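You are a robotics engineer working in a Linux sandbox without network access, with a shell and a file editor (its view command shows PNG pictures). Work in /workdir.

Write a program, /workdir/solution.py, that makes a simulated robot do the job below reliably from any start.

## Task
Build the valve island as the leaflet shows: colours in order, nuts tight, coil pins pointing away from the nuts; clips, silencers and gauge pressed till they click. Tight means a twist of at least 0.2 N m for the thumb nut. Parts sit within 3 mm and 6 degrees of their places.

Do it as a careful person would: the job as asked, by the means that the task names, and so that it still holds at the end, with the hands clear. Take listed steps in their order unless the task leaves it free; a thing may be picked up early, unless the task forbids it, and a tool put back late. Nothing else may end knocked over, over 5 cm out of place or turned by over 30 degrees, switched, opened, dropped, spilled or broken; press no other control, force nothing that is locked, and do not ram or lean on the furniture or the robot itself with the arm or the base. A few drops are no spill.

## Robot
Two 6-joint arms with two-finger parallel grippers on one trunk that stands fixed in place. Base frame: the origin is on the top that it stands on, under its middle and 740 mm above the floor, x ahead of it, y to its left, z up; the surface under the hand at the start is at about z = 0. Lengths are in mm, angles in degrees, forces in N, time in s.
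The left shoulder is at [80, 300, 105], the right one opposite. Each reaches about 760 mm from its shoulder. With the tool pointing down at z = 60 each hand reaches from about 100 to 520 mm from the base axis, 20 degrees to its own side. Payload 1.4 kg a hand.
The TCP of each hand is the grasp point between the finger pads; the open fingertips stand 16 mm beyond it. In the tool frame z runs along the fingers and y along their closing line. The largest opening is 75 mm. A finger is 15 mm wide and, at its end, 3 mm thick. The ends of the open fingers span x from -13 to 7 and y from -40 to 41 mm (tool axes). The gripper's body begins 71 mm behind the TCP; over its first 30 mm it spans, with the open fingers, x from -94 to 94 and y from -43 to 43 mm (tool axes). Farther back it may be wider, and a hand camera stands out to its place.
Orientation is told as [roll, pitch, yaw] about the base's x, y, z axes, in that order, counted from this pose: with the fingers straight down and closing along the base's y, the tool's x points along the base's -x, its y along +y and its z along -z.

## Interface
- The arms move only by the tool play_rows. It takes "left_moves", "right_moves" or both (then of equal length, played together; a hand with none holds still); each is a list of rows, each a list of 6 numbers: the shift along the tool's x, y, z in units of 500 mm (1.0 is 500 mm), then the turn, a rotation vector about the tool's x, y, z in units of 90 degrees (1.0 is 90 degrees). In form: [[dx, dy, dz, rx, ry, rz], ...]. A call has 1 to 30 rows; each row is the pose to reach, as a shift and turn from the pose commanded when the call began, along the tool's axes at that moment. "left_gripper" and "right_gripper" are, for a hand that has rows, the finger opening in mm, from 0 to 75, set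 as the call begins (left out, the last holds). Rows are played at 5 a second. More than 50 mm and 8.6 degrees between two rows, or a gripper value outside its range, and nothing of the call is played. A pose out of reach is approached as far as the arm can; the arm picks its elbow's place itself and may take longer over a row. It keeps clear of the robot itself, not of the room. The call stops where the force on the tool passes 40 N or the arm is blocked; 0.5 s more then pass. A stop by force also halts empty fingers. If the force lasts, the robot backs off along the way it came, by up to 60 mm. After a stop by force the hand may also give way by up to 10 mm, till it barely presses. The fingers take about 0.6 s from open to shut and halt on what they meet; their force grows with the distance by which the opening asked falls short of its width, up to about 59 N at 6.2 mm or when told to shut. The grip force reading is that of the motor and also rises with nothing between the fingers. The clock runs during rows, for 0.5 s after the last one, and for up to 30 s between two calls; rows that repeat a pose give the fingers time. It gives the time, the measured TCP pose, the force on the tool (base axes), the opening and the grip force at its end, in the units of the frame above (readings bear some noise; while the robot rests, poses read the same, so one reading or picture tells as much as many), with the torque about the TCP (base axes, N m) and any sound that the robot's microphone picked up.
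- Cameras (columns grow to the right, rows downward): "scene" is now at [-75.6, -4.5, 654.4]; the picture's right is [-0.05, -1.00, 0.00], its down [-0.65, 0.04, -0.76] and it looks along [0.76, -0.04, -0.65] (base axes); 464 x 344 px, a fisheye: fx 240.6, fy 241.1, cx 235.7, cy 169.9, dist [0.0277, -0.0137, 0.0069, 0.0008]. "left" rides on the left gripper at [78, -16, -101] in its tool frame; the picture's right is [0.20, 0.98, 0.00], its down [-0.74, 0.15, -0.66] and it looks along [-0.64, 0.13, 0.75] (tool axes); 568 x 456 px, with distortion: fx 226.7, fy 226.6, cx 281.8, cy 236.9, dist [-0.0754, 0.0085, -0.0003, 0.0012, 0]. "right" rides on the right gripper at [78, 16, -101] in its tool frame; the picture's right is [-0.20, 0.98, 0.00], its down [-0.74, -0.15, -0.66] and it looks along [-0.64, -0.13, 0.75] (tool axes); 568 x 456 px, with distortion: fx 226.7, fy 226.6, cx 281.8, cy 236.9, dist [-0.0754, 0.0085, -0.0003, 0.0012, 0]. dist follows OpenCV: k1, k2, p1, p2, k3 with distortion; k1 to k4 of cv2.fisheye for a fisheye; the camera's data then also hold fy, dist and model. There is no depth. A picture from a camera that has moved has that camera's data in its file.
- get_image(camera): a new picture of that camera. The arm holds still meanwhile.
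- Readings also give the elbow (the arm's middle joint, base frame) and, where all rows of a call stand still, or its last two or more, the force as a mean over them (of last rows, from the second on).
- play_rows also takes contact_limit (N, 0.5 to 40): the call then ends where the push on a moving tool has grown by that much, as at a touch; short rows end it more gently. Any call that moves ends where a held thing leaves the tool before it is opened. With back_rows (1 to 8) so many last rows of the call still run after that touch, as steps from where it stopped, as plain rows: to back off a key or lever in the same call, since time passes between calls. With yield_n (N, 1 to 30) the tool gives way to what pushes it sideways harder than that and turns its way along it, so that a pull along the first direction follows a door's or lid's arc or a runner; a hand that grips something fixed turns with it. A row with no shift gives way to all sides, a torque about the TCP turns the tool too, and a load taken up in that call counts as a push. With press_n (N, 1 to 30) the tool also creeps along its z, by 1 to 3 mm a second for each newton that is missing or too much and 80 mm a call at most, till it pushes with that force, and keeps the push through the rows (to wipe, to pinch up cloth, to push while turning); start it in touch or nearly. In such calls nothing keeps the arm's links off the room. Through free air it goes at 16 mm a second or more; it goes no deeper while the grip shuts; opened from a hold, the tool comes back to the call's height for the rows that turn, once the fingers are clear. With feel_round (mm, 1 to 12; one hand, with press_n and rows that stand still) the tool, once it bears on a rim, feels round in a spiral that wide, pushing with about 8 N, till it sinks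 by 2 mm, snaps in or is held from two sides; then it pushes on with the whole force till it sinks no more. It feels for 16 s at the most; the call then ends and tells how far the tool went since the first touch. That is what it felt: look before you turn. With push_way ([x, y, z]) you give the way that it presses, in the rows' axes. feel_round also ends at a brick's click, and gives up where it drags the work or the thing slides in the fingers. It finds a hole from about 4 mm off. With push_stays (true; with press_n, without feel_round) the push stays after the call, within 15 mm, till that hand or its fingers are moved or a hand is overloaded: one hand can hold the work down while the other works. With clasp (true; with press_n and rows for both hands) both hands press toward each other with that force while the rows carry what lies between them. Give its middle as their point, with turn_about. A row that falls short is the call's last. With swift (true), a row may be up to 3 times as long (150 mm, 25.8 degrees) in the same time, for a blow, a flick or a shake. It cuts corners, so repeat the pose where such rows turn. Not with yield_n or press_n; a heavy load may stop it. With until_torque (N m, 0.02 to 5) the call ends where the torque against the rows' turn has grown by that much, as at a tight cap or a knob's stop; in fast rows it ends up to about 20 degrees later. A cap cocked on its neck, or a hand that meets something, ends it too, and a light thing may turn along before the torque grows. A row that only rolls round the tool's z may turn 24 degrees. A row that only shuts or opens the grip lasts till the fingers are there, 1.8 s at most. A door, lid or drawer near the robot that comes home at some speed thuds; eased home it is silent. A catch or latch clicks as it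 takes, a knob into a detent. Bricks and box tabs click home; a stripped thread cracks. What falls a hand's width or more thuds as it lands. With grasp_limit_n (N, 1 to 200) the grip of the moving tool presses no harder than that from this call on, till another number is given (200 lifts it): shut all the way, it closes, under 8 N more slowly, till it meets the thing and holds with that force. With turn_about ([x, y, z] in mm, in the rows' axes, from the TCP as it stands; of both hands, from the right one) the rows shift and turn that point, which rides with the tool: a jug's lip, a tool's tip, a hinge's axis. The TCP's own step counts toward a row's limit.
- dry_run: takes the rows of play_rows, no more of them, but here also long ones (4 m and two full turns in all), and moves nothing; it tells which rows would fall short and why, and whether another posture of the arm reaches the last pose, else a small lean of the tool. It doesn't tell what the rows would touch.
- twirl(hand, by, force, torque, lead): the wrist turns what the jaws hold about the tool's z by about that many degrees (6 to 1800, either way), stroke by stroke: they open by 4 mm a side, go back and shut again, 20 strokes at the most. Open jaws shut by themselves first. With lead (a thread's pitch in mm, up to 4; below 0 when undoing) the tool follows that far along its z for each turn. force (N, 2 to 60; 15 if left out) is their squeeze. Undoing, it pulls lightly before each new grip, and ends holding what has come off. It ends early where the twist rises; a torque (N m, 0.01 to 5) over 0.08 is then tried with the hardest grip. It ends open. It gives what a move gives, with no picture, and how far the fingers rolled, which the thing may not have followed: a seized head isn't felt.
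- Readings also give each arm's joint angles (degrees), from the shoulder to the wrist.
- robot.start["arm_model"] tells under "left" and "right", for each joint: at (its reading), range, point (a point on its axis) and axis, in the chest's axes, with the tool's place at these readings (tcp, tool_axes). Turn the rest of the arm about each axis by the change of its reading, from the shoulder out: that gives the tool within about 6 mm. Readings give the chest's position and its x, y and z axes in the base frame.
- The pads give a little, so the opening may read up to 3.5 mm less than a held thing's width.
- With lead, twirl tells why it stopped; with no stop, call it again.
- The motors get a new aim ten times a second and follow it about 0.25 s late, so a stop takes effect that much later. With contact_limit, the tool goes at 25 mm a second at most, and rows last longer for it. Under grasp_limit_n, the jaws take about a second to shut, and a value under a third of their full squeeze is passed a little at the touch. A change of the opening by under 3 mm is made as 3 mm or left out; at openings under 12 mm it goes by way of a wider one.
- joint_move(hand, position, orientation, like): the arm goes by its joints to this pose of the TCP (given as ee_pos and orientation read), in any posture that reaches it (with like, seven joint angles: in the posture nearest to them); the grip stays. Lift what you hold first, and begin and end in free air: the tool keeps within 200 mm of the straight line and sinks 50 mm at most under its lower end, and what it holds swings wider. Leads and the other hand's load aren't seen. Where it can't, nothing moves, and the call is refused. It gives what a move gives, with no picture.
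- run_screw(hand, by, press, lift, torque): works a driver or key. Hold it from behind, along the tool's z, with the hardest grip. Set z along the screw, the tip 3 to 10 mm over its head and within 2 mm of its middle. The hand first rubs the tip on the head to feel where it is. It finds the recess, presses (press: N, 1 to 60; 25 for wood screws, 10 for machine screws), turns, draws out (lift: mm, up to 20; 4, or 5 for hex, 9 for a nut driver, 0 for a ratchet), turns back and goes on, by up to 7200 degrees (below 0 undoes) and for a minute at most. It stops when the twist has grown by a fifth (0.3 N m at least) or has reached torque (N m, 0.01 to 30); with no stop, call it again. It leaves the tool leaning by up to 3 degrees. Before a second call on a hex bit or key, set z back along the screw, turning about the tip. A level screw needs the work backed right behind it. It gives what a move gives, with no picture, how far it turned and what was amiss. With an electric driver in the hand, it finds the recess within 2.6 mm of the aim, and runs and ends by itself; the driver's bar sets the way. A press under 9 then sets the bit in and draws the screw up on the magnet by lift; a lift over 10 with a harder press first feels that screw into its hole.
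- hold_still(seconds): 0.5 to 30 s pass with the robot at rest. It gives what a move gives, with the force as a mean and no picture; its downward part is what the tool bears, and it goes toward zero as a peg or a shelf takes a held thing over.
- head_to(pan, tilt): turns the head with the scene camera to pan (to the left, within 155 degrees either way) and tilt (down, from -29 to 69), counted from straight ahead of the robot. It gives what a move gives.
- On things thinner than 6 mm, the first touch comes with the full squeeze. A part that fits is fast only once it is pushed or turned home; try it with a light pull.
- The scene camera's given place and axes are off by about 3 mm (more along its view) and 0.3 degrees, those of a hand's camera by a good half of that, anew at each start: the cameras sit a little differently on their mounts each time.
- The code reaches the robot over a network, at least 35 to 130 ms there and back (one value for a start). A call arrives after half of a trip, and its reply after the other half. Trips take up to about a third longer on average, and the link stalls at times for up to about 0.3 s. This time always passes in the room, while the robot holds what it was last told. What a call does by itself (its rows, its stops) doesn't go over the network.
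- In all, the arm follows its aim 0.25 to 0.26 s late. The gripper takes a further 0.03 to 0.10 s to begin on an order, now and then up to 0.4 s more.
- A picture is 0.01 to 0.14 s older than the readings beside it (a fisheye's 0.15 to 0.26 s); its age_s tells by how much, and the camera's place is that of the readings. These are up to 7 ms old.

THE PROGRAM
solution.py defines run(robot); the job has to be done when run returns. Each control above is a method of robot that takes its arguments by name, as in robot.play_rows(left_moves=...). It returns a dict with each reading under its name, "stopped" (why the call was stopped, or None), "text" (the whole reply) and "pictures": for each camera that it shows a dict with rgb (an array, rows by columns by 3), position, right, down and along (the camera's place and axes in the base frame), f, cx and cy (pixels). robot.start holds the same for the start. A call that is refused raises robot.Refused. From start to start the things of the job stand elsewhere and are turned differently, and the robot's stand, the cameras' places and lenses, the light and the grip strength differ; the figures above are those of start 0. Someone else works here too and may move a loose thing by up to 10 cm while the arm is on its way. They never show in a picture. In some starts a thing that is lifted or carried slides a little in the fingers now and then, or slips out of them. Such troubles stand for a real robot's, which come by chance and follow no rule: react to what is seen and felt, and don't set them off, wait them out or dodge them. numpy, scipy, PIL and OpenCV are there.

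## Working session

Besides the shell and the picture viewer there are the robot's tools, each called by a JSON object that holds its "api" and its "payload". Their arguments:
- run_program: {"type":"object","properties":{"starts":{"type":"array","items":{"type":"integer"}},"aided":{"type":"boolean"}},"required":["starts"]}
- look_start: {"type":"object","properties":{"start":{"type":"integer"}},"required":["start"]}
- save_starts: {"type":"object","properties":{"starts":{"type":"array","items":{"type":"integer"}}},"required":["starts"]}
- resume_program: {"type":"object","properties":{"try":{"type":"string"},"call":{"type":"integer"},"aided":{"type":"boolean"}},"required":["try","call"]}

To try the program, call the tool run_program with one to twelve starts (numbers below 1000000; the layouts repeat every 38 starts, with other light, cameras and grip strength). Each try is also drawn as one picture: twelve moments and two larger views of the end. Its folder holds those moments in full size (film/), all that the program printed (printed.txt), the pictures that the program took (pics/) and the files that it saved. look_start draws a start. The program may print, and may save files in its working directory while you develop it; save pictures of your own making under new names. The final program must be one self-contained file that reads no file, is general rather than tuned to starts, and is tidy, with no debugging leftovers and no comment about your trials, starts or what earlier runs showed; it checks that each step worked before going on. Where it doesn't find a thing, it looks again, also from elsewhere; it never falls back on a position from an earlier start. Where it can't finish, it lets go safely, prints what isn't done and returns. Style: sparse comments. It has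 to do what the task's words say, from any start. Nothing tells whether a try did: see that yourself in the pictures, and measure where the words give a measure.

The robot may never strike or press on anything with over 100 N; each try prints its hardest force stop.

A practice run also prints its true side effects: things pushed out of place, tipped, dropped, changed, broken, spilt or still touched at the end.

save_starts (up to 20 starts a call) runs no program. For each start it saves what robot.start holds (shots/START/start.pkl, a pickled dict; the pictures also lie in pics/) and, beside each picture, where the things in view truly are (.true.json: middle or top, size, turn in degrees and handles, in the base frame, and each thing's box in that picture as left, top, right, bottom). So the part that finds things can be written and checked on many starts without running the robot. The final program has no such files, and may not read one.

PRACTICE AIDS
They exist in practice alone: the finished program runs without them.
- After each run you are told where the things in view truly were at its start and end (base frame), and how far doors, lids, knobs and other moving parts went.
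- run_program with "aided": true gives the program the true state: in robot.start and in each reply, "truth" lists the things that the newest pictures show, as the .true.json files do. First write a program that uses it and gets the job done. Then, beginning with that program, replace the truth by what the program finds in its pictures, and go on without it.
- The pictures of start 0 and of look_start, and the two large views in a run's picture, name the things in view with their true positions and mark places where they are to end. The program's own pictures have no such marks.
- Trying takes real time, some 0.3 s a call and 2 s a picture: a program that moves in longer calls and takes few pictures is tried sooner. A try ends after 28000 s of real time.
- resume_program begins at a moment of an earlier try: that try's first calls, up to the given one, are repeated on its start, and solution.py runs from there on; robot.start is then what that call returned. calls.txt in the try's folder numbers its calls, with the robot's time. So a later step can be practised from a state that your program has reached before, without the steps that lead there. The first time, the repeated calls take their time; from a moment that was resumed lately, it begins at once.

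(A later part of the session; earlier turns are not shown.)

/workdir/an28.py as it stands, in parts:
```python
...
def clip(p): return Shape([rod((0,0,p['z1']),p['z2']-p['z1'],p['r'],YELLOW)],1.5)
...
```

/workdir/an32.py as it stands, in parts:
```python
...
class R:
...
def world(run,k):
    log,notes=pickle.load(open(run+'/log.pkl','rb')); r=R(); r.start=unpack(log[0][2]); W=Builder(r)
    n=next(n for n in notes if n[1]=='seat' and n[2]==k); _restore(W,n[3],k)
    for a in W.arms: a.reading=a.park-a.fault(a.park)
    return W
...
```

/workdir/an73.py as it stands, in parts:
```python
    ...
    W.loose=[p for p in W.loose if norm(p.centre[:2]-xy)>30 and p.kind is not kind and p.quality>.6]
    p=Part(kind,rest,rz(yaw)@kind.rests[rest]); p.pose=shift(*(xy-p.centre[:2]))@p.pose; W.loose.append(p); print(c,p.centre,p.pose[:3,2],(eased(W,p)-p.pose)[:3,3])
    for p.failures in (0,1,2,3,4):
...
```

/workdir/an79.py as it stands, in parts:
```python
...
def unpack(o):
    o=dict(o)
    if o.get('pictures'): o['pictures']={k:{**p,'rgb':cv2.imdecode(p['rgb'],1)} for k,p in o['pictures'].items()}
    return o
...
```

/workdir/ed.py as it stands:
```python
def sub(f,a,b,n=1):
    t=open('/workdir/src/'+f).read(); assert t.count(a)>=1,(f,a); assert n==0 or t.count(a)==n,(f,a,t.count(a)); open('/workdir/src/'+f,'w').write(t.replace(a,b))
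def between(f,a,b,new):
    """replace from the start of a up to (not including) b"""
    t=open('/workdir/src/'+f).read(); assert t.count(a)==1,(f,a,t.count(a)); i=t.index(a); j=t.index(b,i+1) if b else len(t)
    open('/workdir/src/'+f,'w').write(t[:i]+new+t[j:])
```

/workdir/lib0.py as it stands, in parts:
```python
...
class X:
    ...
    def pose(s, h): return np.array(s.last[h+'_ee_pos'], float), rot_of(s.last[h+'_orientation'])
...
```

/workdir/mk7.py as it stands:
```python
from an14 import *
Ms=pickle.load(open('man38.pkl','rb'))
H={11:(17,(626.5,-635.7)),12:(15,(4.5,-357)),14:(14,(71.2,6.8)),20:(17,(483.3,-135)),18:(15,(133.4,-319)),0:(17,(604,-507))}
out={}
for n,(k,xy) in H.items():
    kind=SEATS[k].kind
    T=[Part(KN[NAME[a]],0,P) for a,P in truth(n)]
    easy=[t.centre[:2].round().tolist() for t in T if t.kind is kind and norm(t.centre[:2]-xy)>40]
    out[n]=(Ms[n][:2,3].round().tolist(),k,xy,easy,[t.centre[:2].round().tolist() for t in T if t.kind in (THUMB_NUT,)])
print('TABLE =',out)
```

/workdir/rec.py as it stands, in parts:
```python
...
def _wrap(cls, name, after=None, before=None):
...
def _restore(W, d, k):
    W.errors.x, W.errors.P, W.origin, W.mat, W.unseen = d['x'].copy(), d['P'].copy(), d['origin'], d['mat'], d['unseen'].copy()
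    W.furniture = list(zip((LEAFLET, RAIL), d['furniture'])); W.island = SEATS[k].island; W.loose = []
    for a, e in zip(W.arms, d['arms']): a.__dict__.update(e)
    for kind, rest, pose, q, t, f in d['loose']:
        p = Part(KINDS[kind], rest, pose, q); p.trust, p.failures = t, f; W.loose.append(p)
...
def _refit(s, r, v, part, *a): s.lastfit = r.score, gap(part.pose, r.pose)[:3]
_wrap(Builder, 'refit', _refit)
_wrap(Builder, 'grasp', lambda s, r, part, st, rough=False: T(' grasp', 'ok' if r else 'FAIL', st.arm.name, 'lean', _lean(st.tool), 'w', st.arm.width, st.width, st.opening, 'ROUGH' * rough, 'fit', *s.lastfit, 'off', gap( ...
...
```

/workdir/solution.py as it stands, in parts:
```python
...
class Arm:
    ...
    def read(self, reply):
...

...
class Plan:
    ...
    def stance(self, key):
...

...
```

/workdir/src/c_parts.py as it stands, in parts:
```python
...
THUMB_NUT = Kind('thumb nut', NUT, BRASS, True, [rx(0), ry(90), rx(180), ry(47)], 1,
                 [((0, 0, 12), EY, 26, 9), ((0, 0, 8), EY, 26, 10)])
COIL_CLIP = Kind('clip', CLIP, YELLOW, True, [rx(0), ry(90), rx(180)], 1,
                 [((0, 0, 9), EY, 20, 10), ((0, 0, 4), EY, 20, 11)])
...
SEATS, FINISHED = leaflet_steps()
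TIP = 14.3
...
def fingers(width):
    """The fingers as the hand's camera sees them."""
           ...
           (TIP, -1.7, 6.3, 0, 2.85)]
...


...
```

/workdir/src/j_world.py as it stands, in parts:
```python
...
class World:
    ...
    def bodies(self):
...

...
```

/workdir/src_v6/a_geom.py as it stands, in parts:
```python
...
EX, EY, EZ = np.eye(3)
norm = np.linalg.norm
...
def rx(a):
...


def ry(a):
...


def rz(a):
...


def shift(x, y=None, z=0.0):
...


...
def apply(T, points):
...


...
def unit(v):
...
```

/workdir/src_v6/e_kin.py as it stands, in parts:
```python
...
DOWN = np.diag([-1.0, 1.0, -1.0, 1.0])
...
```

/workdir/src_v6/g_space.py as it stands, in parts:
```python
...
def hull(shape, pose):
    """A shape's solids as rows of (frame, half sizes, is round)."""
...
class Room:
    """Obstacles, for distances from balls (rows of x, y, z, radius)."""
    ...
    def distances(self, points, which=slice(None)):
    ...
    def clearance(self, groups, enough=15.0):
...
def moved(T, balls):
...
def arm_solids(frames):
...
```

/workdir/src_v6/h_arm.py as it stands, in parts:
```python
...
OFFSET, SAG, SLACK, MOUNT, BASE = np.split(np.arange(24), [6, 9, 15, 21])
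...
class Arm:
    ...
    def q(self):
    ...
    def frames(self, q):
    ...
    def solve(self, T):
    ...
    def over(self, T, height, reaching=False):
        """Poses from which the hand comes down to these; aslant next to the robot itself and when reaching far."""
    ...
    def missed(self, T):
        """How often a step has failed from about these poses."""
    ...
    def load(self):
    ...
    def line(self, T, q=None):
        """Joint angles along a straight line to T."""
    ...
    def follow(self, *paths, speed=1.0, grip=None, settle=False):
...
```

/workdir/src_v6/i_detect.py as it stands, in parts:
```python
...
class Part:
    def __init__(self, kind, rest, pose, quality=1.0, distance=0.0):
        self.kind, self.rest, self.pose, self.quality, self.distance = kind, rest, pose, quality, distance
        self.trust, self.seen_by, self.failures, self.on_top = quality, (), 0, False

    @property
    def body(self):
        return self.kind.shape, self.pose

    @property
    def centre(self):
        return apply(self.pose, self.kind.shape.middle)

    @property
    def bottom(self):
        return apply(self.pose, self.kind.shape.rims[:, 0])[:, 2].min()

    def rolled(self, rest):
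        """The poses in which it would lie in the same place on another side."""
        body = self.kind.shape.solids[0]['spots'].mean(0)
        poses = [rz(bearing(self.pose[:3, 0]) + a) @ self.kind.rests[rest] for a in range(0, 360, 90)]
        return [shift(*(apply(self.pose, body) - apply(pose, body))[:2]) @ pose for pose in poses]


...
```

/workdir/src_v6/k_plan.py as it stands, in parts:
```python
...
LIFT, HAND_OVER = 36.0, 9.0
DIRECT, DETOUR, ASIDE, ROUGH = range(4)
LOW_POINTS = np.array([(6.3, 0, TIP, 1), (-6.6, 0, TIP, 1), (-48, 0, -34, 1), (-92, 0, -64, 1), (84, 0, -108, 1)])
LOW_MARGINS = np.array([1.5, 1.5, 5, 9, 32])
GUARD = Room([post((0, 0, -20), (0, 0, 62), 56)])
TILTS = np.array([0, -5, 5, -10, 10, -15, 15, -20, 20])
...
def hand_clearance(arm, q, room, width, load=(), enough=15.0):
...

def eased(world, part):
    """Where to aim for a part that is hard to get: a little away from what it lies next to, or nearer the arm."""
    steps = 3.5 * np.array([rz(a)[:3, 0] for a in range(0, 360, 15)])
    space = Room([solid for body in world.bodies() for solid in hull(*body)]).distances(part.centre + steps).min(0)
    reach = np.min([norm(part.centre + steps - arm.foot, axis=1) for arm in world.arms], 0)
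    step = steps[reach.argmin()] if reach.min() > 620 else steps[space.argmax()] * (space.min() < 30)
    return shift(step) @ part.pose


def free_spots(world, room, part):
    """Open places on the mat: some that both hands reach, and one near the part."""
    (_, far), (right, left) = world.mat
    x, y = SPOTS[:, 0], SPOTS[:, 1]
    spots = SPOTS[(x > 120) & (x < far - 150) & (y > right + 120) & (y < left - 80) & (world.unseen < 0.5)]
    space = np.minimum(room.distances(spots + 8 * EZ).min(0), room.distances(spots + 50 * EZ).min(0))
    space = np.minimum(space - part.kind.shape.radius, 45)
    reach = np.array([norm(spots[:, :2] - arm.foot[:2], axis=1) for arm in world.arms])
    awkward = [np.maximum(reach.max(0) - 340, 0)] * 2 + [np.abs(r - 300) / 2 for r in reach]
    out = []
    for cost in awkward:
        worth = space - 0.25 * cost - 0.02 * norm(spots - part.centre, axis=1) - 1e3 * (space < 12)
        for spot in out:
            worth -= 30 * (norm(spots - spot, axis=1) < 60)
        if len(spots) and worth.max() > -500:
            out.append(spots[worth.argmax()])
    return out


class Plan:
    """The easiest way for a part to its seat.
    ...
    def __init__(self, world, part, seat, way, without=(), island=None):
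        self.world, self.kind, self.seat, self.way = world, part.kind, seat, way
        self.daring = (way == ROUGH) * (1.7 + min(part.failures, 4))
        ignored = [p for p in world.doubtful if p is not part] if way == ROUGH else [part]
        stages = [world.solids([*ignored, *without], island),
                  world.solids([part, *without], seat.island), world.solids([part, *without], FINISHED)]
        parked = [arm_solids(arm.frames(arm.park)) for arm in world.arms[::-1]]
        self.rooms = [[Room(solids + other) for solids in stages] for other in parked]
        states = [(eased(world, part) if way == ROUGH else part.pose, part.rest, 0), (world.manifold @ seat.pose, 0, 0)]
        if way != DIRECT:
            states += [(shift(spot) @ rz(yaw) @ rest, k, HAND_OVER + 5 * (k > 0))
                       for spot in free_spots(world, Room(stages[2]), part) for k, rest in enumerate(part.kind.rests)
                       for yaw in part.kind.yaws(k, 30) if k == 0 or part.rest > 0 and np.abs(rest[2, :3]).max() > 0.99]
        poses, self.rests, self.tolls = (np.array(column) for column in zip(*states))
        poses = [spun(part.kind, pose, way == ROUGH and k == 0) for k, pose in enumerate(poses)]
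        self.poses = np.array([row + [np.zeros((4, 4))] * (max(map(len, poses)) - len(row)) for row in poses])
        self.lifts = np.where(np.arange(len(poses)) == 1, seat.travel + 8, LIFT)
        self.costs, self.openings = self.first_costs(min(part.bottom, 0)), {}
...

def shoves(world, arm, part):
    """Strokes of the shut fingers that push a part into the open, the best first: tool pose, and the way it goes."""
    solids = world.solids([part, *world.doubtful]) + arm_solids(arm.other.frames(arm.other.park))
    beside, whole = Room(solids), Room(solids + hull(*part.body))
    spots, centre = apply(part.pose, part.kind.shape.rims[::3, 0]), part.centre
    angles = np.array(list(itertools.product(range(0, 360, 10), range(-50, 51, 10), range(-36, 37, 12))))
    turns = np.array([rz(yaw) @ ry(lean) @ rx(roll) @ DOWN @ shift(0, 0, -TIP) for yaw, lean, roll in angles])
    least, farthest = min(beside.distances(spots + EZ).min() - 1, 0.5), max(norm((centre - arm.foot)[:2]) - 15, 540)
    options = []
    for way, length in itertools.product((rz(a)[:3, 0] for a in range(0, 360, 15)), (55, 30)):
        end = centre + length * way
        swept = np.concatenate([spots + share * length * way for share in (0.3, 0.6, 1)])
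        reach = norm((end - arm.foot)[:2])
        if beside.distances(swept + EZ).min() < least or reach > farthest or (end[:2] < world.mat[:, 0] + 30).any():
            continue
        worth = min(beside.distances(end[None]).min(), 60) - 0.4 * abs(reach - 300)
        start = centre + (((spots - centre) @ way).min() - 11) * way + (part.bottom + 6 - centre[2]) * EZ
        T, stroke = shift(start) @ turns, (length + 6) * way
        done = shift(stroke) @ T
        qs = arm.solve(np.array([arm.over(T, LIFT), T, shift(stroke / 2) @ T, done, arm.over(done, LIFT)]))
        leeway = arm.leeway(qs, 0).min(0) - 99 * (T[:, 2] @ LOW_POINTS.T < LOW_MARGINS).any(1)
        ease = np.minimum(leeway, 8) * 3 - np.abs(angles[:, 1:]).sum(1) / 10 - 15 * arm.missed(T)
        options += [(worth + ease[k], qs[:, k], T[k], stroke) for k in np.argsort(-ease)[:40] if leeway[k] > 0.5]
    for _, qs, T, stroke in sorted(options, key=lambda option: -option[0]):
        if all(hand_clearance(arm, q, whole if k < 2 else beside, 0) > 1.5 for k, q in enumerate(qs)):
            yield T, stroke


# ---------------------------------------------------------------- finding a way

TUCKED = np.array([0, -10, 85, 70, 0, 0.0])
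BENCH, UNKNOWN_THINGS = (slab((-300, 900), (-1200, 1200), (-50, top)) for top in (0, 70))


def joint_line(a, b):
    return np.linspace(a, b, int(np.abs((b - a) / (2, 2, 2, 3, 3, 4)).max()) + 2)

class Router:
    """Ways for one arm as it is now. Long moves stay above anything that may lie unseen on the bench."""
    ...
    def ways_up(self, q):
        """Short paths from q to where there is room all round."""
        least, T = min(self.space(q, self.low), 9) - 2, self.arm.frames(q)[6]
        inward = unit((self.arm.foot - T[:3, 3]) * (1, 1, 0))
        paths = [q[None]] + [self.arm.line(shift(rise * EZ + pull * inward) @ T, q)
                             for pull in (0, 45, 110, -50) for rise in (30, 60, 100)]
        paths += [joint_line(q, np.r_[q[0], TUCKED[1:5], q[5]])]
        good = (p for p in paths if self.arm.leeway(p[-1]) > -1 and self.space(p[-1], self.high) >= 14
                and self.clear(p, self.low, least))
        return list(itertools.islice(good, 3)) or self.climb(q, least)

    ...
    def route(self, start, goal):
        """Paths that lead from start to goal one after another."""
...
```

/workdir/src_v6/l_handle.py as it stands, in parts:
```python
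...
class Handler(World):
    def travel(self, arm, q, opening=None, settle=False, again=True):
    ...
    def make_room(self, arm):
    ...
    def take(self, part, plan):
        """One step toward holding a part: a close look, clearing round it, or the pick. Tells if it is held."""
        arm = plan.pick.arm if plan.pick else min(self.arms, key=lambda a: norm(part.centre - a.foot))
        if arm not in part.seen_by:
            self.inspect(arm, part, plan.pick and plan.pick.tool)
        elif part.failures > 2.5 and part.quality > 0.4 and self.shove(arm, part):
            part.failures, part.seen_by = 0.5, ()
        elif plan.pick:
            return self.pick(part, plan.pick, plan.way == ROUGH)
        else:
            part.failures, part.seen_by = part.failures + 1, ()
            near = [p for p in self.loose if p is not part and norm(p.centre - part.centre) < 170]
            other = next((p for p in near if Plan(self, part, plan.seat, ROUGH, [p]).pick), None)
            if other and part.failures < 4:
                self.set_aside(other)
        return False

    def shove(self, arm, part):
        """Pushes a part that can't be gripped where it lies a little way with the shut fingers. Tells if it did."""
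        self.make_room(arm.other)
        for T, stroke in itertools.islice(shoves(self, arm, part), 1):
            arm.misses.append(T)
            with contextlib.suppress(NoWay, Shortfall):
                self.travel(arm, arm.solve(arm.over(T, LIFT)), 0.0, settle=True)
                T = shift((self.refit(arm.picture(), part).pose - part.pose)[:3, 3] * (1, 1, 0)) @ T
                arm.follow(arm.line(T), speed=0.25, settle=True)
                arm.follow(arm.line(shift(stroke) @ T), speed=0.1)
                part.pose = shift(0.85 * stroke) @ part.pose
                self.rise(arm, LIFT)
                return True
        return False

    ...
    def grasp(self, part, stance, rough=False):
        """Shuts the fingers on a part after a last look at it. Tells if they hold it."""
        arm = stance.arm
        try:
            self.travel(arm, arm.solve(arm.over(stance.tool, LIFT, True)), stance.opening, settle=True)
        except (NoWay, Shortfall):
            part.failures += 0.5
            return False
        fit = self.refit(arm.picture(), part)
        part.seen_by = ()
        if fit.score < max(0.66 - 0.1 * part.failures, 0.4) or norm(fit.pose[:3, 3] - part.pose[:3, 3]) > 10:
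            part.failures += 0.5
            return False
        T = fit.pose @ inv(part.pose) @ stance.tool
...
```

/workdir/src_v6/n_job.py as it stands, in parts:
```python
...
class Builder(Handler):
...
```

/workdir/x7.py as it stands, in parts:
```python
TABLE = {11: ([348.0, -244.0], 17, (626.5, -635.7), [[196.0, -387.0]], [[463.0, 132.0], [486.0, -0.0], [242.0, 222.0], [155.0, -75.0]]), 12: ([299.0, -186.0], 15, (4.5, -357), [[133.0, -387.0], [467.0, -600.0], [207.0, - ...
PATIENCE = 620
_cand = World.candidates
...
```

```bash
cd /workdir; grep -n "^NUT\|^THUMB_NUT" -A2 src/c_parts.py; python - <<'E'
from ed import *
sub('i_detect.py','''    def rolled(self, rest):''','''    @property
    def flat(self):
        return self.kind in (COIL_CLIP, THUMB_NUT) and abs(self.pose[2, 2]) > 0.9

    def rolled(self, rest):''')
between('k_plan.py','def shoves(world, arm, part):','# ---------------------------------------------------------------- finding a way','''def shoves(world, arm, part):
    """Strokes of the shut fingers that bring a part into the open, the best first: tool pose, and the way it goes.

    They push it from behind, or press lightly on a flat one and draw it along.
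    """
    solids = world.solids([part, *world.doubtful]) + arm_solids(arm.other.frames(arm.other.park))
    beside, whole = Room(solids), Room(solids + hull(*part.body))
    spots, centre = apply(part.pose, part.kind.shape.rims[::3, 0]), part.centre
    angles = np.array(list(itertools.product(range(0, 360, 10), range(-50, 51, 10), range(-36, 37, 12))))
    turns = np.array([rz(yaw) @ ry(lean) @ rx(roll) @ DOWN @ shift(0, 0, -TIP) for yaw, lean, roll in angles])
    on_top = shift(*centre[:2], spots[:, 2].max() - 5) @ turns
    on_top[:, :3, 3] += np.einsum('kij,kj->ki', turns[:, :3, :2], np.clip(8 * turns[:, 2, :2], -1, 1) * (6.5, 2.9))
    least, now, options = min(beside.distances(spots + EZ).min() - 1, 0.5), norm((centre - arm.foot)[:2]), []
    for way, length, drawn in itertools.product((rz(a)[:3, 0] for a in range(0, 360, 15)), (55, 30), {0, part.flat}):
        end = centre + length * way
        swept = np.concatenate([spots + share * length * way for share in (0.3, 0.6, 1)])
        reach = norm((end - arm.foot)[:2])
        if (beside.distances(swept + EZ).min() < least or not min(now + 15, 130) < reach < max(now - 15, 540)
                or (end[:2] < world.mat[:, 0] + 30).any()):
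            continue
        worth = min(beside.distances(end[None]).min(), 60) - 0.4 * abs(reach - 300) - 15 * drawn
        start = centre + (((spots - centre) @ way).min() - 11) * way + (part.bottom + 6 - centre[2]) * EZ
        T, stroke = on_top if drawn else shift(start) @ turns, (length + 6) * way
        done = shift(stroke) @ T
        qs = arm.solve(np.array([arm.over(T, LIFT), T, shift(stroke / 2) @ T, done, arm.over(done, LIFT)]))
        leeway = arm.leeway(qs, 0).min(0) - 99 * (T[:, 2] @ LOW_POINTS.T < LOW_MARGINS).any(1)
        ease = np.minimum(leeway, 8) * 3 - np.abs(angles[:, 1:]).sum(1) / 10 - 15 * arm.missed(T)
        rooms = [whole, beside if drawn else whole] + [beside] * 3
        best = [k for k in np.argsort(-ease)[:40] if leeway[k] > 0.5]
        options += [(worth + ease[k], zip(qs[:, k], rooms), T[k], stroke) for k in best]
    for _, stages, T, stroke in sorted(options, key=lambda option: -option[0]):
        if all(hand_clearance(arm, q, room, 0) > 1.5 for q, room in stages):
            yield T, stroke


''')
sub('l_handle.py',"elif part.failures > 2.5 and part.quality > 0.4 and self.shove(arm, part):","elif part.failures > 2.5 - (part.flat and plan.cost > 40) and part.quality > 0.4 and self.shove(arm, part):")
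sub('l_handle.py',"arm.follow(arm.line(shift(stroke) @ T), speed=0.1)","arm.follow(arm.line(shift(stroke) @ T, arm.solve(T)), speed=0.1)")
sub('l_handle.py','''"""Pushes a part that can't be gripped where it lies a little way with the shut fingers. Tells if it did."""''','''"""Slides a part that can't be gripped where it lies a little way with the shut fingers. Tells if it did."""''')
E
sed -n '/^def shoves/,/^TUCKED/p' src/k_plan.py | tail -8; python build.py; cat > an80.py <<'E'
from replay import *
from an32 import _restore
np.set_printoptions(precision=1,suppress=True)
for run,k,xys in (('020_start202',41,[(8,-355),(4,-355),(15,-343)]),('020_start204',37,[(76,9),(71,9)])):
    log,notes=pickle.load(open('runs/'+run+'/log.pkl','rb')); r=R(); r.start=unpack(log[0][2]); W=Builder(r); _restore(W,pickle.load(open('snap_'+run+'.pkl','rb'))[k],0)
    for xy in xys:
        W.loose=[p for p in W.loose if norm(p.centre[:2]-xy)>30 and p.quality>.5]; p=Part(COIL_CLIP,0,shift(*xy)); W.loose.append(p)
        a=min(W.arms,key=lambda a:norm(p.centre-a.foot)); t=time.time()
        for T,s in itertools.islice(shoves(W,a,p),3):
            qs=a.solve(np.array([a.over(T,LIFT),T,shift(s)@T]))
            try: ro=len(Router(W,a,0).route(a.q,qs[0]))
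            except NoWay: ro='NOWAY'
            print(run,xy,a.name,s,'tip',apply(T,(0,0,TIP)),qs[1].round(),a.leeway(qs,0),ro,'%.1f'%(time.time()-t))
E
python an80.py
```

```text
43:NUT = Shape([rod((0, 0, 0), 6.4, 7, BRASS), rod((0, 0, 6.4), 11.2, 13, BRASS), rod((0, 0, 17.9), 0.1, 3.1, HOLE),
44-             rod((0, 0, 0), 0.1, 3.1, HOLE, -EZ)], 1.5)
45-CLIP = Shape([rod((0, 0, 0), 13.3, 10, YELLOW), rod((0, 0, 0), 0.1, 5, HOLE, -EZ)], 1.5)
--
89:THUMB_NUT = Kind('thumb nut', NUT, BRASS, True, [rx(0), ry(90), rx(180), ry(47)], 1,
90-                 [((0, 0, 12), EY, 26, 9), ((0, 0, 8), EY, 26, 10)])
91-COIL_CLIP = Kind('clip', CLIP, YELLOW, True, [rx(0), ry(90), rx(180)], 1,
    for _, stages, T, stroke in sorted(options, key=lambda option: -option[0]):
        if all(hand_clearance(arm, q, room, 0) > 1.5 for q, room in stages):
            yield T, stroke


# ---------------------------------------------------------------- finding a way

TUCKED = np.array([0, -10, 85, 70, 0, 0.0])
2487 lines
```

```bash
cd /workdir; python - <<'E'
from ed import *
sub('i_detect.py',"self.kind in (COIL_CLIP, THUMB_NUT) and abs","self.kind is COIL_CLIP and abs")
E
python build.py; cat > an81.py <<'E'
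from replay import *
from an32 import _restore
np.set_printoptions(precision=1,suppress=True)
for run,k,xy in (('020_start202',41,(8,-355)),('020_start204',37,(76,9))):
    log,notes=pickle.load(open('runs/'+run+'/log.pkl','rb')); r=R(); r.start=unpack(log[0][2]); W=Builder(r); _restore(W,pickle.load(open('snap_'+run+'.pkl','rb'))[k],0)
    W.loose=[p for p in W.loose if norm(p.centre[:2]-xy)>30 and p.quality>.5]; p=Part(COIL_CLIP,0,shift(*xy)); W.loose.append(p)
    arm=a=min(W.arms,key=lambda a:norm(p.centre-a.foot)); print(W.mat,W.errors.x[a.first+BASE],p.flat)
    angles = np.array(list(itertools.product(range(0, 360, 10), range(-50, 51, 10), range(-60, 61, 12))))
    turns = np.array([rz(yaw) @ ry(lean) @ rx(roll) @ DOWN @ shift(0, 0, -TIP) for yaw, lean, roll in angles])
    T = shift(*xy, 8.3) @ turns
    T[:, :3, 3] += np.einsum('kij,kj->ki', turns[:, :3, :2], np.clip(8 * turns[:, 2, :2], -1, 1) * (6.5, 2.9))
    stroke=np.array([0,-36,0]) if xy[0]<50 else np.array([36,0,0]); done=shift(stroke)@T
    qs = arm.solve(np.array([arm.over(T, LIFT), T, shift(stroke / 2) @ T, done, arm.over(done, LIFT)])); L=arm.leeway(qs,0)
    lw=L.min(0)-99*(T[:, 2] @ LOW_POINTS.T < LOW_MARGINS).any(1); room=Room(W.solids([p]))
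    for k in np.argsort(-lw)[:8]: print(angles[k],L[:,k],qs[1,k].round(),[round(float(hand_clearance(a,q,room,0)),1) for q in qs[:,k]],apply(T[k],(0,0,TIP)))
E
python an81.py
```

```text
2487 lines
[[ -40.  696.]
 [-791.  415.]] [-5.4  3.8  0.3] True
[260  20  48] [-1.  -2.  -0.1  0.   1.1] [-150.   21.  133.   75.   18.   49.] [15.0, 15.0, 15.0, 15.0, 15.0] [  10.8 -350.    12.5]
[270  10  48] [-2.  -0.3 -0.2 -0.   0.5] [-147.   16.  134.   75.   18.   60.] [15.0, 15.0, 15.0, 15.0, 15.0] [   9.9 -349.    11.6]
[260  30  48] [-2.2  0.3  0.4  0.6 -0.9] [-146.   27.  130.   77.   16.   41.] [15.0, 15.0, 15.0, 15.0, 15.0] [  10.7 -350.9   13.4]
[160  30 -36] [-0.9 -2.3 -2.2 -2.  -0.1] [-147.   18.  134.   74.   -1.  -44.] [15.0, 13.2, 13.2, 13.2, 15.0] [  13.3 -354.4   13. ]
[260  30  36] [ 1.1 -2.4 -2.3 -2.2  2.2] [-139.   18.  133.   73.   12.   34.] [15.0, 14.1, 14.1, 14.1, 15.0] [  11.1 -350.7   13. ]
[270  20  48] [-2.5 -0.2 -0.1  0.1 -0.8] [-143.   22.  132.   76.   16.   51.] [15.0, 15.0, 15.0, 15.0, 15.0] [   9.9 -349.6   12.5]
[180  40 -24] [ 1.  -2.5 -2.4 -1.8  1.3] [-145.   20.  133.   73.    1.  -26.] [15.0, 14.5, 14.5, 14.5, 15.0] [  12.2 -352.4   13.4]
[270   0  48] [-1.7 -2.6 -0.1 -0.   1.8] [-150.   13.  136.   75.   22.   69.] [15.0, 15.0, 15.0, 15.0, 15.0] [   9.9 -355.    10.5]
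[[ -40.  741.]
 [-542.  658.]] [15.4 -3.6  0.2] True
[210 -10  12] [43.7 43.4 43.  43.  43.2] [-97.   0. 129.  36.  -1. -52.] [-25.4, -59.5, -44.9, -28.4, -20.4] [72.   3.4 10. ]
[310 -20   0] [42.8 45.7 45.5 45.5 43.9] [-92.   1. 126.  37.  13.  40.] [-8.7, -20.0, -2.1, 13.0, 13.7] [79.9  4.3 10.5]
[330 -10 -12] [42.5 43.4 44.  44.9 43.4] [-83.   0. 129.  36.   1.  52.] [-19.8, -18.0, -12.6, -3.4, -1.7] [80.   3.4 10. ]
[340 -10 -12] [42.6 42.2 42.7 43.5 43.4] [-83.  -1. 130.  36.   3.  62.] [-30.9, -33.9, -29.6, -20.2, -18.5] [80.9  4.2 10. ]
[330 -30   0] [42.9 43.9 42.8 42.1 44.3] [-99.   1. 128.  39.  28.  66.] [-37.8, -44.7, -24.1, -23.3, -24.0] [80.9  6.2 11.5]
[200 -10  12] [42.5 42.2 42.  42.1 42.2] [-96.  -1. 130.  36.  -3. -62.] [-16.9, -53.8, -37.0, -20.7, -11.9] [71.1  4.2 10. ]
[320 -10 -12] [41.9 44.9 45.6 46.6 42.9] [-82.   2. 127.  36.  -2.  41.] [-7.1, -4.0, 4.1, 13.7, 15.0] [79.   2.8 10. ]
[320   0 -24] [41.8 42.5 44.3 46.3 42.7] [-73.   3. 129.  34. -20.  35.] [15.0, -1.4, 15.0, 15.0, 15.0] [74.3  7.   9.5]
```

```bash
cd /workdir; python - <<'E'
from ed import *
between('k_plan.py','def eased(world, part):','def free_spots(','''def eased(world, part, by):
    """A shift of the aim for a part that is hard to get: away from what it lies next to, or nearer the arm."""
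    steps = by * np.array([rz(a)[:3, 0] for a in range(0, 360, 15)])
    space = Room([solid for body in world.bodies() for solid in hull(*body)]).distances(part.centre + steps).min(0)
    reach = np.min([norm(part.centre + steps - arm.foot, axis=1) for arm in world.arms], 0)
    return shift(steps[reach.argmin()] if reach.min() > 620 else steps[space.argmax()] * (space.min() < 30))


''')
sub('k_plan.py',"        states = [(eased(world, part) if way == ROUGH else part.pose, part.rest, 0), (world.manifold @ seat.pose, 0, 0)]\n",
"        lying = eased(world, part, 3.5) @ part.pose if way == ROUGH else part.pose\n        states = [(lying, part.rest, 0), (world.manifold @ seat.pose, 0, 0)]\n")
between('k_plan.py','def shoves(world, arm, part):','# ---------------------------------------------------------------- finding a way','''def shoves(world, arm, part):
    """Strokes of the shut fingers that bring a part into the open, the best first: tool pose, and the way it goes.

    They push it from behind, or press lightly on a flat one and draw it along.
    """
    solids = world.solids([part, *world.doubtful]) + arm_solids(arm.other.frames(arm.other.park))
    beside, whole = Room(solids), Room(solids + hull(*part.body))
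    spots, centre = apply(part.pose, part.kind.shape.rims[::3, 0]), part.centre
    angles = np.array(list(itertools.product(range(0, 360, 10), range(-50, 51, 10), range(-48, 49, 12))))
    turns = np.array([rz(yaw) @ ry(lean) @ rx(roll) @ DOWN @ shift(0, 0, -TIP) for yaw, lean, roll in angles])
    on_top = eased(world, part, 5.5) @ shift(*centre[:2], spots[:, 2].max() - 5) @ turns
    on_top[:, :3, 3] += np.einsum('kij,kj->ki', turns[:, :3, :2], np.clip(8 * turns[:, 2, :2], -1, 1) * (6.5, 2.9))
    least, now, options = min(beside.distances(spots + EZ).min() - 1, 0.5), norm((centre - arm.foot)[:2]), []
    for way, length, drawn in itertools.product((rz(a)[:3, 0] for a in range(0, 360, 15)), (55, 30), {0, part.flat}):
        end = centre + length * way
        swept = np.concatenate([spots + share * length * way for share in (0.3, 0.6, 1)])
        reach = norm((end - arm.foot)[:2])
        if (beside.distances(swept + EZ).min() < least or not min(now + 15, 130) < reach < max(now - 15, 540)
                or (end[:2] < world.mat[:, 0] + 30).any()):
            continue
        worth = min(beside.distances(end[None]).min(), 60) - 0.4 * abs(reach - 300) - 15 * drawn
        start = centre + (((spots - centre) @ way).min() - 11) * way + (part.bottom + 6 - centre[2]) * EZ
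        T, stroke = on_top if drawn else shift(start) @ turns, (length + 6) * way
        done = shift(stroke) @ T
        qs = arm.solve(np.array([arm.over(T, LIFT), T, shift(stroke / 2) @ T, done, arm.over(done, LIFT)]))
        leeway = arm.leeway(qs, 0).min(0) - 99 * (T[:, 2] @ LOW_POINTS.T < LOW_MARGINS).any(1)
        ease = np.minimum(leeway, 8) * 3 - np.abs(angles[:, 1:]).sum(1) / 10 - 15 * arm.missed(T)
        rooms = [whole, beside if drawn else whole] + [beside] * 3
        fair = (k for k in np.argsort(-ease) if leeway[k] > 0.5 and beside.clearance([moved(T[k], BULK)]) > 0)
        options += [(worth + ease[k], zip(qs[:, k], rooms), T[k], stroke) for k in itertools.islice(fair, 40)]
    for _, stages, T, stroke in sorted(options, key=lambda option: -option[0]):
        if all(hand_clearance(arm, q, room, 0) > 1.5 for q, room in stages):
            yield T, stroke


''')
sub('k_plan.py',"GUARD = Room(","BULK = np.array([(0, 0, 5, 6), (-20, 0, -35, 20), (-70, 0, -86, 30), (-44, 0, -150, 46), (84, 0, -108, 25)])\nGUARD = Room(")
E
python build.py; python lint.py | grep -v "unused local"; python an80.py; sed -i 's/,(eased(W,p)-p.pose)\[:3,3\]//' an73.py; python an73.py 201 210 204 202 126 132 114 | cut -c1-170
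```

```text
2488 lines
unused globals []
never read []
never set ['Refused', 'default_rng', 'get_image', 'head_to', 'hold_still', 'joint_move', 'normal', 'play_rows', 'start', 'suppress']
long lines []
020_start202 (4, -355) right [ -0. -61.   0.] tip [   0.8 -348.9   11.1] [-143.    6.  137.   72.   14.   54.] [2.4 1.8 2.4] 3 1.3
020_start202 (4, -355) right [ -0. -61.   0.] tip [   0.8 -354.6   10. ] [-141.    2.  138.   72.   16.   66.] [1.8 1.3 3.1] 3 1.4
020_start202 (4, -355) right [ -0. -61.   0.] tip [   1.8 -350.    12.1] [-144.   12.  135.   72.   13.   42.] [2.5 1.7 3.6] 3 1.5
020_start204 (76, 9) left [ 58.9 -15.8   0. ] tip [78.7  8.5  8.9] [-82.  17. 110.  53. -12.   2.] [25.5 35.1 30.8] NOWAY 11.6
020_start204 (76, 9) left [ 58.9 -15.8   0. ] tip [78.7  9.5  8.9] [-84.  20. 106.  58. -12. -16.] [21.7 30.5 26.3] NOWAY 15.2
020_start204 (76, 9) left [ 58.9 -15.8   0. ] tip [79.   7.6  8.9] [-79.  13. 115.  48. -11.  20.] [29.7 40.  35.9] NOWAY 19.2
201 [ 626.5  -635.7     8.99] [0.72 0.69 0.  ]
  plan 0 1 27.1 right -45 47.0 69.0 [-28.  66.  36.  34. -13. -13.] [12.31 30.24] [15.0, 15.0] 3 0.5s
  shove [(array([-59.,  16.,   0.]), -20)] 0.9s
  look [array([ 399., -475.,  156.]), array([ 467., -407.,  156.])] 0.0s
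210 [ 483.3  -135.      8.99] [-0.09  1.    0.  ]
  plan 0 3 24.1 right -10 47.0 75 [ 22.  50.  57.  64.  -3. -16.] [21.97 13.45] [np.float64(1.8), 15.0] 3 1.6s
  shove [(array([ 0., 36.,  0.]), 0)] 3.2s
  look [array([ 442., -294.,  190.]), array([ 426., -290.,  190.])] 0.1s
204 [71.2  6.8  6.7] [0. 0. 1.]
  plan 0 3 23.1 left 35 20 54 [-64.  26. 113.  58. -31.  60.] [30.03 17.88] [np.float64(5.0), 15.0] 3 12.7s
  shove [] 11.3s
  look [array([ 89., 171., 188.]), array([119., 219., 175.])] 0.1s
202 [   4.5 -357.     6.7] [0. 0. 1.]
  plan 2 3 48.1 right 34 20 40 [-145.   14.  135.   69.    0.  -24.] [-1.29  0.13] [np.float64(7.6), 15.0] 3 0.7s
  shove [(array([-16., -59.,   0.]), 10)] 1.4s
  look [array([ 131., -376.,  216.]), array([ 148., -403.,  200.])] 0.0s
126 [   6.3 -353.     6.7] [0. 0. 1.]
  plan 3 3 48.9 right 34 20 40 [-145.   13.  135.   69.    1.  -24.] [-1.41 -0.51] [np.float64(7.6), 15.0] 3 1.0s
  shove [(array([-16., -59.,   0.]), 10)] 1.8s
  look [array([ 132., -375.,  216.]), array([ 149., -402.,  200.])] 0.0s
132 [ 133.4 -319.     6.7] [0. 0. 1.]
  plan 0 3 27.1 right 24 20 40 [-25.  -0. 142.  67.  -4. -24.] [1.17 9.85] [np.float64(8.2), 15.0] 3 1.1s
  shove [(array([31., 53.,  0.]), 30)] 8.7s
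  look [array([  39., -370.,  227.]), array([  26., -403.,  210.])] 0.0s
114 [ 604.   -507.      8.99] [0.21 0.98 0.  ]
  plan 0 3 35.2 right -30 47.0 54.0 [-23.  55.  50.  47.  11.  20.] [25.92 16.18] [np.float64(2.3), np.float64(2.3)] 3 1.4s
  shove [(array([-59., -16.,   0.]), -30)] 0.9s
  look [array([ 423., -418.,  196.]), array([ 409., -412.,  178.])] 0.0s
```

```bash
cd /workdir; python - <<'E'
from ed import *
sub('k_plan.py',"if leeway[k] > 0.5 and beside.clearance","if leeway[k] > -0.7 and beside.clearance")
sub('k_plan.py','''        inward = unit((self.arm.foot - T[:3, 3]) * (1, 1, 0))
        paths = [q[None]] + [self.arm.line(shift(rise * EZ + pull * inward) @ T, q)
                             for pull in (0, 45, 110, -50) for rise in (30, 60, 100)]
''','''        inward, ahead = unit((self.arm.foot - T[:3, 3]) * (1, 1, 0)), unit(T[:3, 3] * (1, 1, 0))
        pulls = [pull * inward for pull in (0, 45, 110, -50)] + [70 * ahead]
        paths = [q[None]] + [self.arm.line(shift(rise * EZ + pull) @ T, q) for pull in pulls for rise in (30, 60, 100)]
''')
E
python build.py; python an80.py; cat >> an80.py <<'E'
W=Builder(r); _restore(W,pickle.load(open('snap_020_start204.pkl','rb'))[41],0)
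p=min(W.loose,key=lambda p:norm(p.centre[:2]-(72,10))); p.seen_by=set(W.arms); p.failures=0; plan=Plan(W,p,SEATS[14],ROUGH); st=plan.pick; a=st.arm; q=a.solve(a.over(st.tool,LIFT,True)); print(a.name,q)
Ro=Router(W,a,st.opening); print(Ro.space(q,Ro.low),Ro.space(q,Ro.high),[len(x) for x in Ro.ways_up(q)],[len(x) for x in Ro.ways_up(a.q)], a.other.q, a.other.park)
try: print(len(Ro.route(a.q,q)))
except NoWay as e: print(e)
E
python an80.py | tail -3
```

```text
2488 lines
020_start202 (8, -355) right [-15.8 -58.9   0. ] tip [   4.8 -355.    10. ] [-147.    1.  140.   71.   19.   62.] [ 3.5 -0.2  8.2] 3 1.8
020_start202 (8, -355) right [-15.8 -58.9   0. ] tip [   4.8 -348.9   11.1] [-142.    5.  138.   72.   14.   53.] [ 2.5 -0.2  8. ] 3 1.9
020_start202 (8, -355) right [-15.8 -58.9   0. ] tip [   4.8 -354.6   10. ] [-141.    1.  139.   72.   17.   66.] [ 1.9 -0.7  8.4] 3 1.9
020_start202 (4, -355) right [ -0. -61.   0.] tip [   0.8 -348.9   11.1] [-143.    6.  137.   72.   14.   54.] [2.4 1.8 2.4] 3 1.2
020_start202 (4, -355) right [ -0. -61.   0.] tip [   0.8 -354.6   10. ] [-141.    2.  138.   72.   16.   66.] [1.8 1.3 3.1] 3 1.3
020_start202 (4, -355) right [ -0. -61.   0.] tip [   1.8 -350.    12.1] [-144.   12.  135.   72.   13.   42.] [2.5 1.7 3.6] 3 1.4
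020_start204 (76, 9) left [ 58.9 -15.8   0. ] tip [78.7  8.5  8.9] [-82.  17. 110.  53. -12.   2.] [25.5 35.1 30.8] NOWAY 10.9
020_start204 (76, 9) left [ 58.9 -15.8   0. ] tip [78.7  9.5  8.9] [-84.  20. 106.  58. -12. -16.] [21.7 30.5 26.3] NOWAY 14.4
020_start204 (76, 9) left [ 58.9 -15.8   0. ] tip [79.   7.6  8.9] [-79.  13. 115.  48. -11.  20.] [29.7 40.  35.9] NOWAY 18.4
right [ 73.6  32.5  83.5  75.9  21.3 -24.1]
-96.388229901636 -96.388229901636 [10] [1, 5, 8] [ -78.9    6.4  102.3   74.9   -9.9 -108. ] [ 45. -10.  85.  70.   0.   0.]
no free way for the right arm
```

```bash
cd /workdir; python - <<'E'
from ed import *
sub('l_handle.py','''        arm = stance.arm
        try:
            self.travel(arm, arm.solve(arm.over(stance.tool, LIFT, True))''','''        arm = stance.arm
        self.make_room(arm.other)
        try:
            self.travel(arm, arm.solve(arm.over(stance.tool, LIFT, True))''')
t=open('rec.py').read()
if 'Builder.lastfit' not in t: open('rec.py','w').write(t.replace("_wrap(Builder, 'refit', _refit)","_wrap(Builder, 'refit', _refit); Builder.lastfit = 0., ''"))
t=open('mk7.py').read().replace("0:(17,(604,-507))}","0:(17,(604,-507)),19:(14,(608,-585)),26:(17,(481,-677)),28:(16,(645,-497))}"); open('mk7.py','w').write(t)
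E
python mk7.py > x8.py; tail -n +2 x7.py | sed 's/PATIENCE = 620/PATIENCE = 300/' >> x8.py; cat >> x8.py <<'E'
_aside = Handler.set_aside
def _set_aside(s, part):
    n = len(s.loose); _aside(s, part); s.easy = s.easy + [s.loose[-1].centre[:2]]
Handler.set_aside = _set_aside
E
python build.py x8.py rec.py; python - <<'E'
import runpy
g=runpy.run_path('/workdir/solution.py'); print('T' in g, len(g['TABLE']), g['PATIENCE'], g['Builder'].lastfit)
E
timeout 100 python an55.py r 0 25 | grep -v "^ok"
```

```text
2614 lines
True 9 300 (0.0, '')
```

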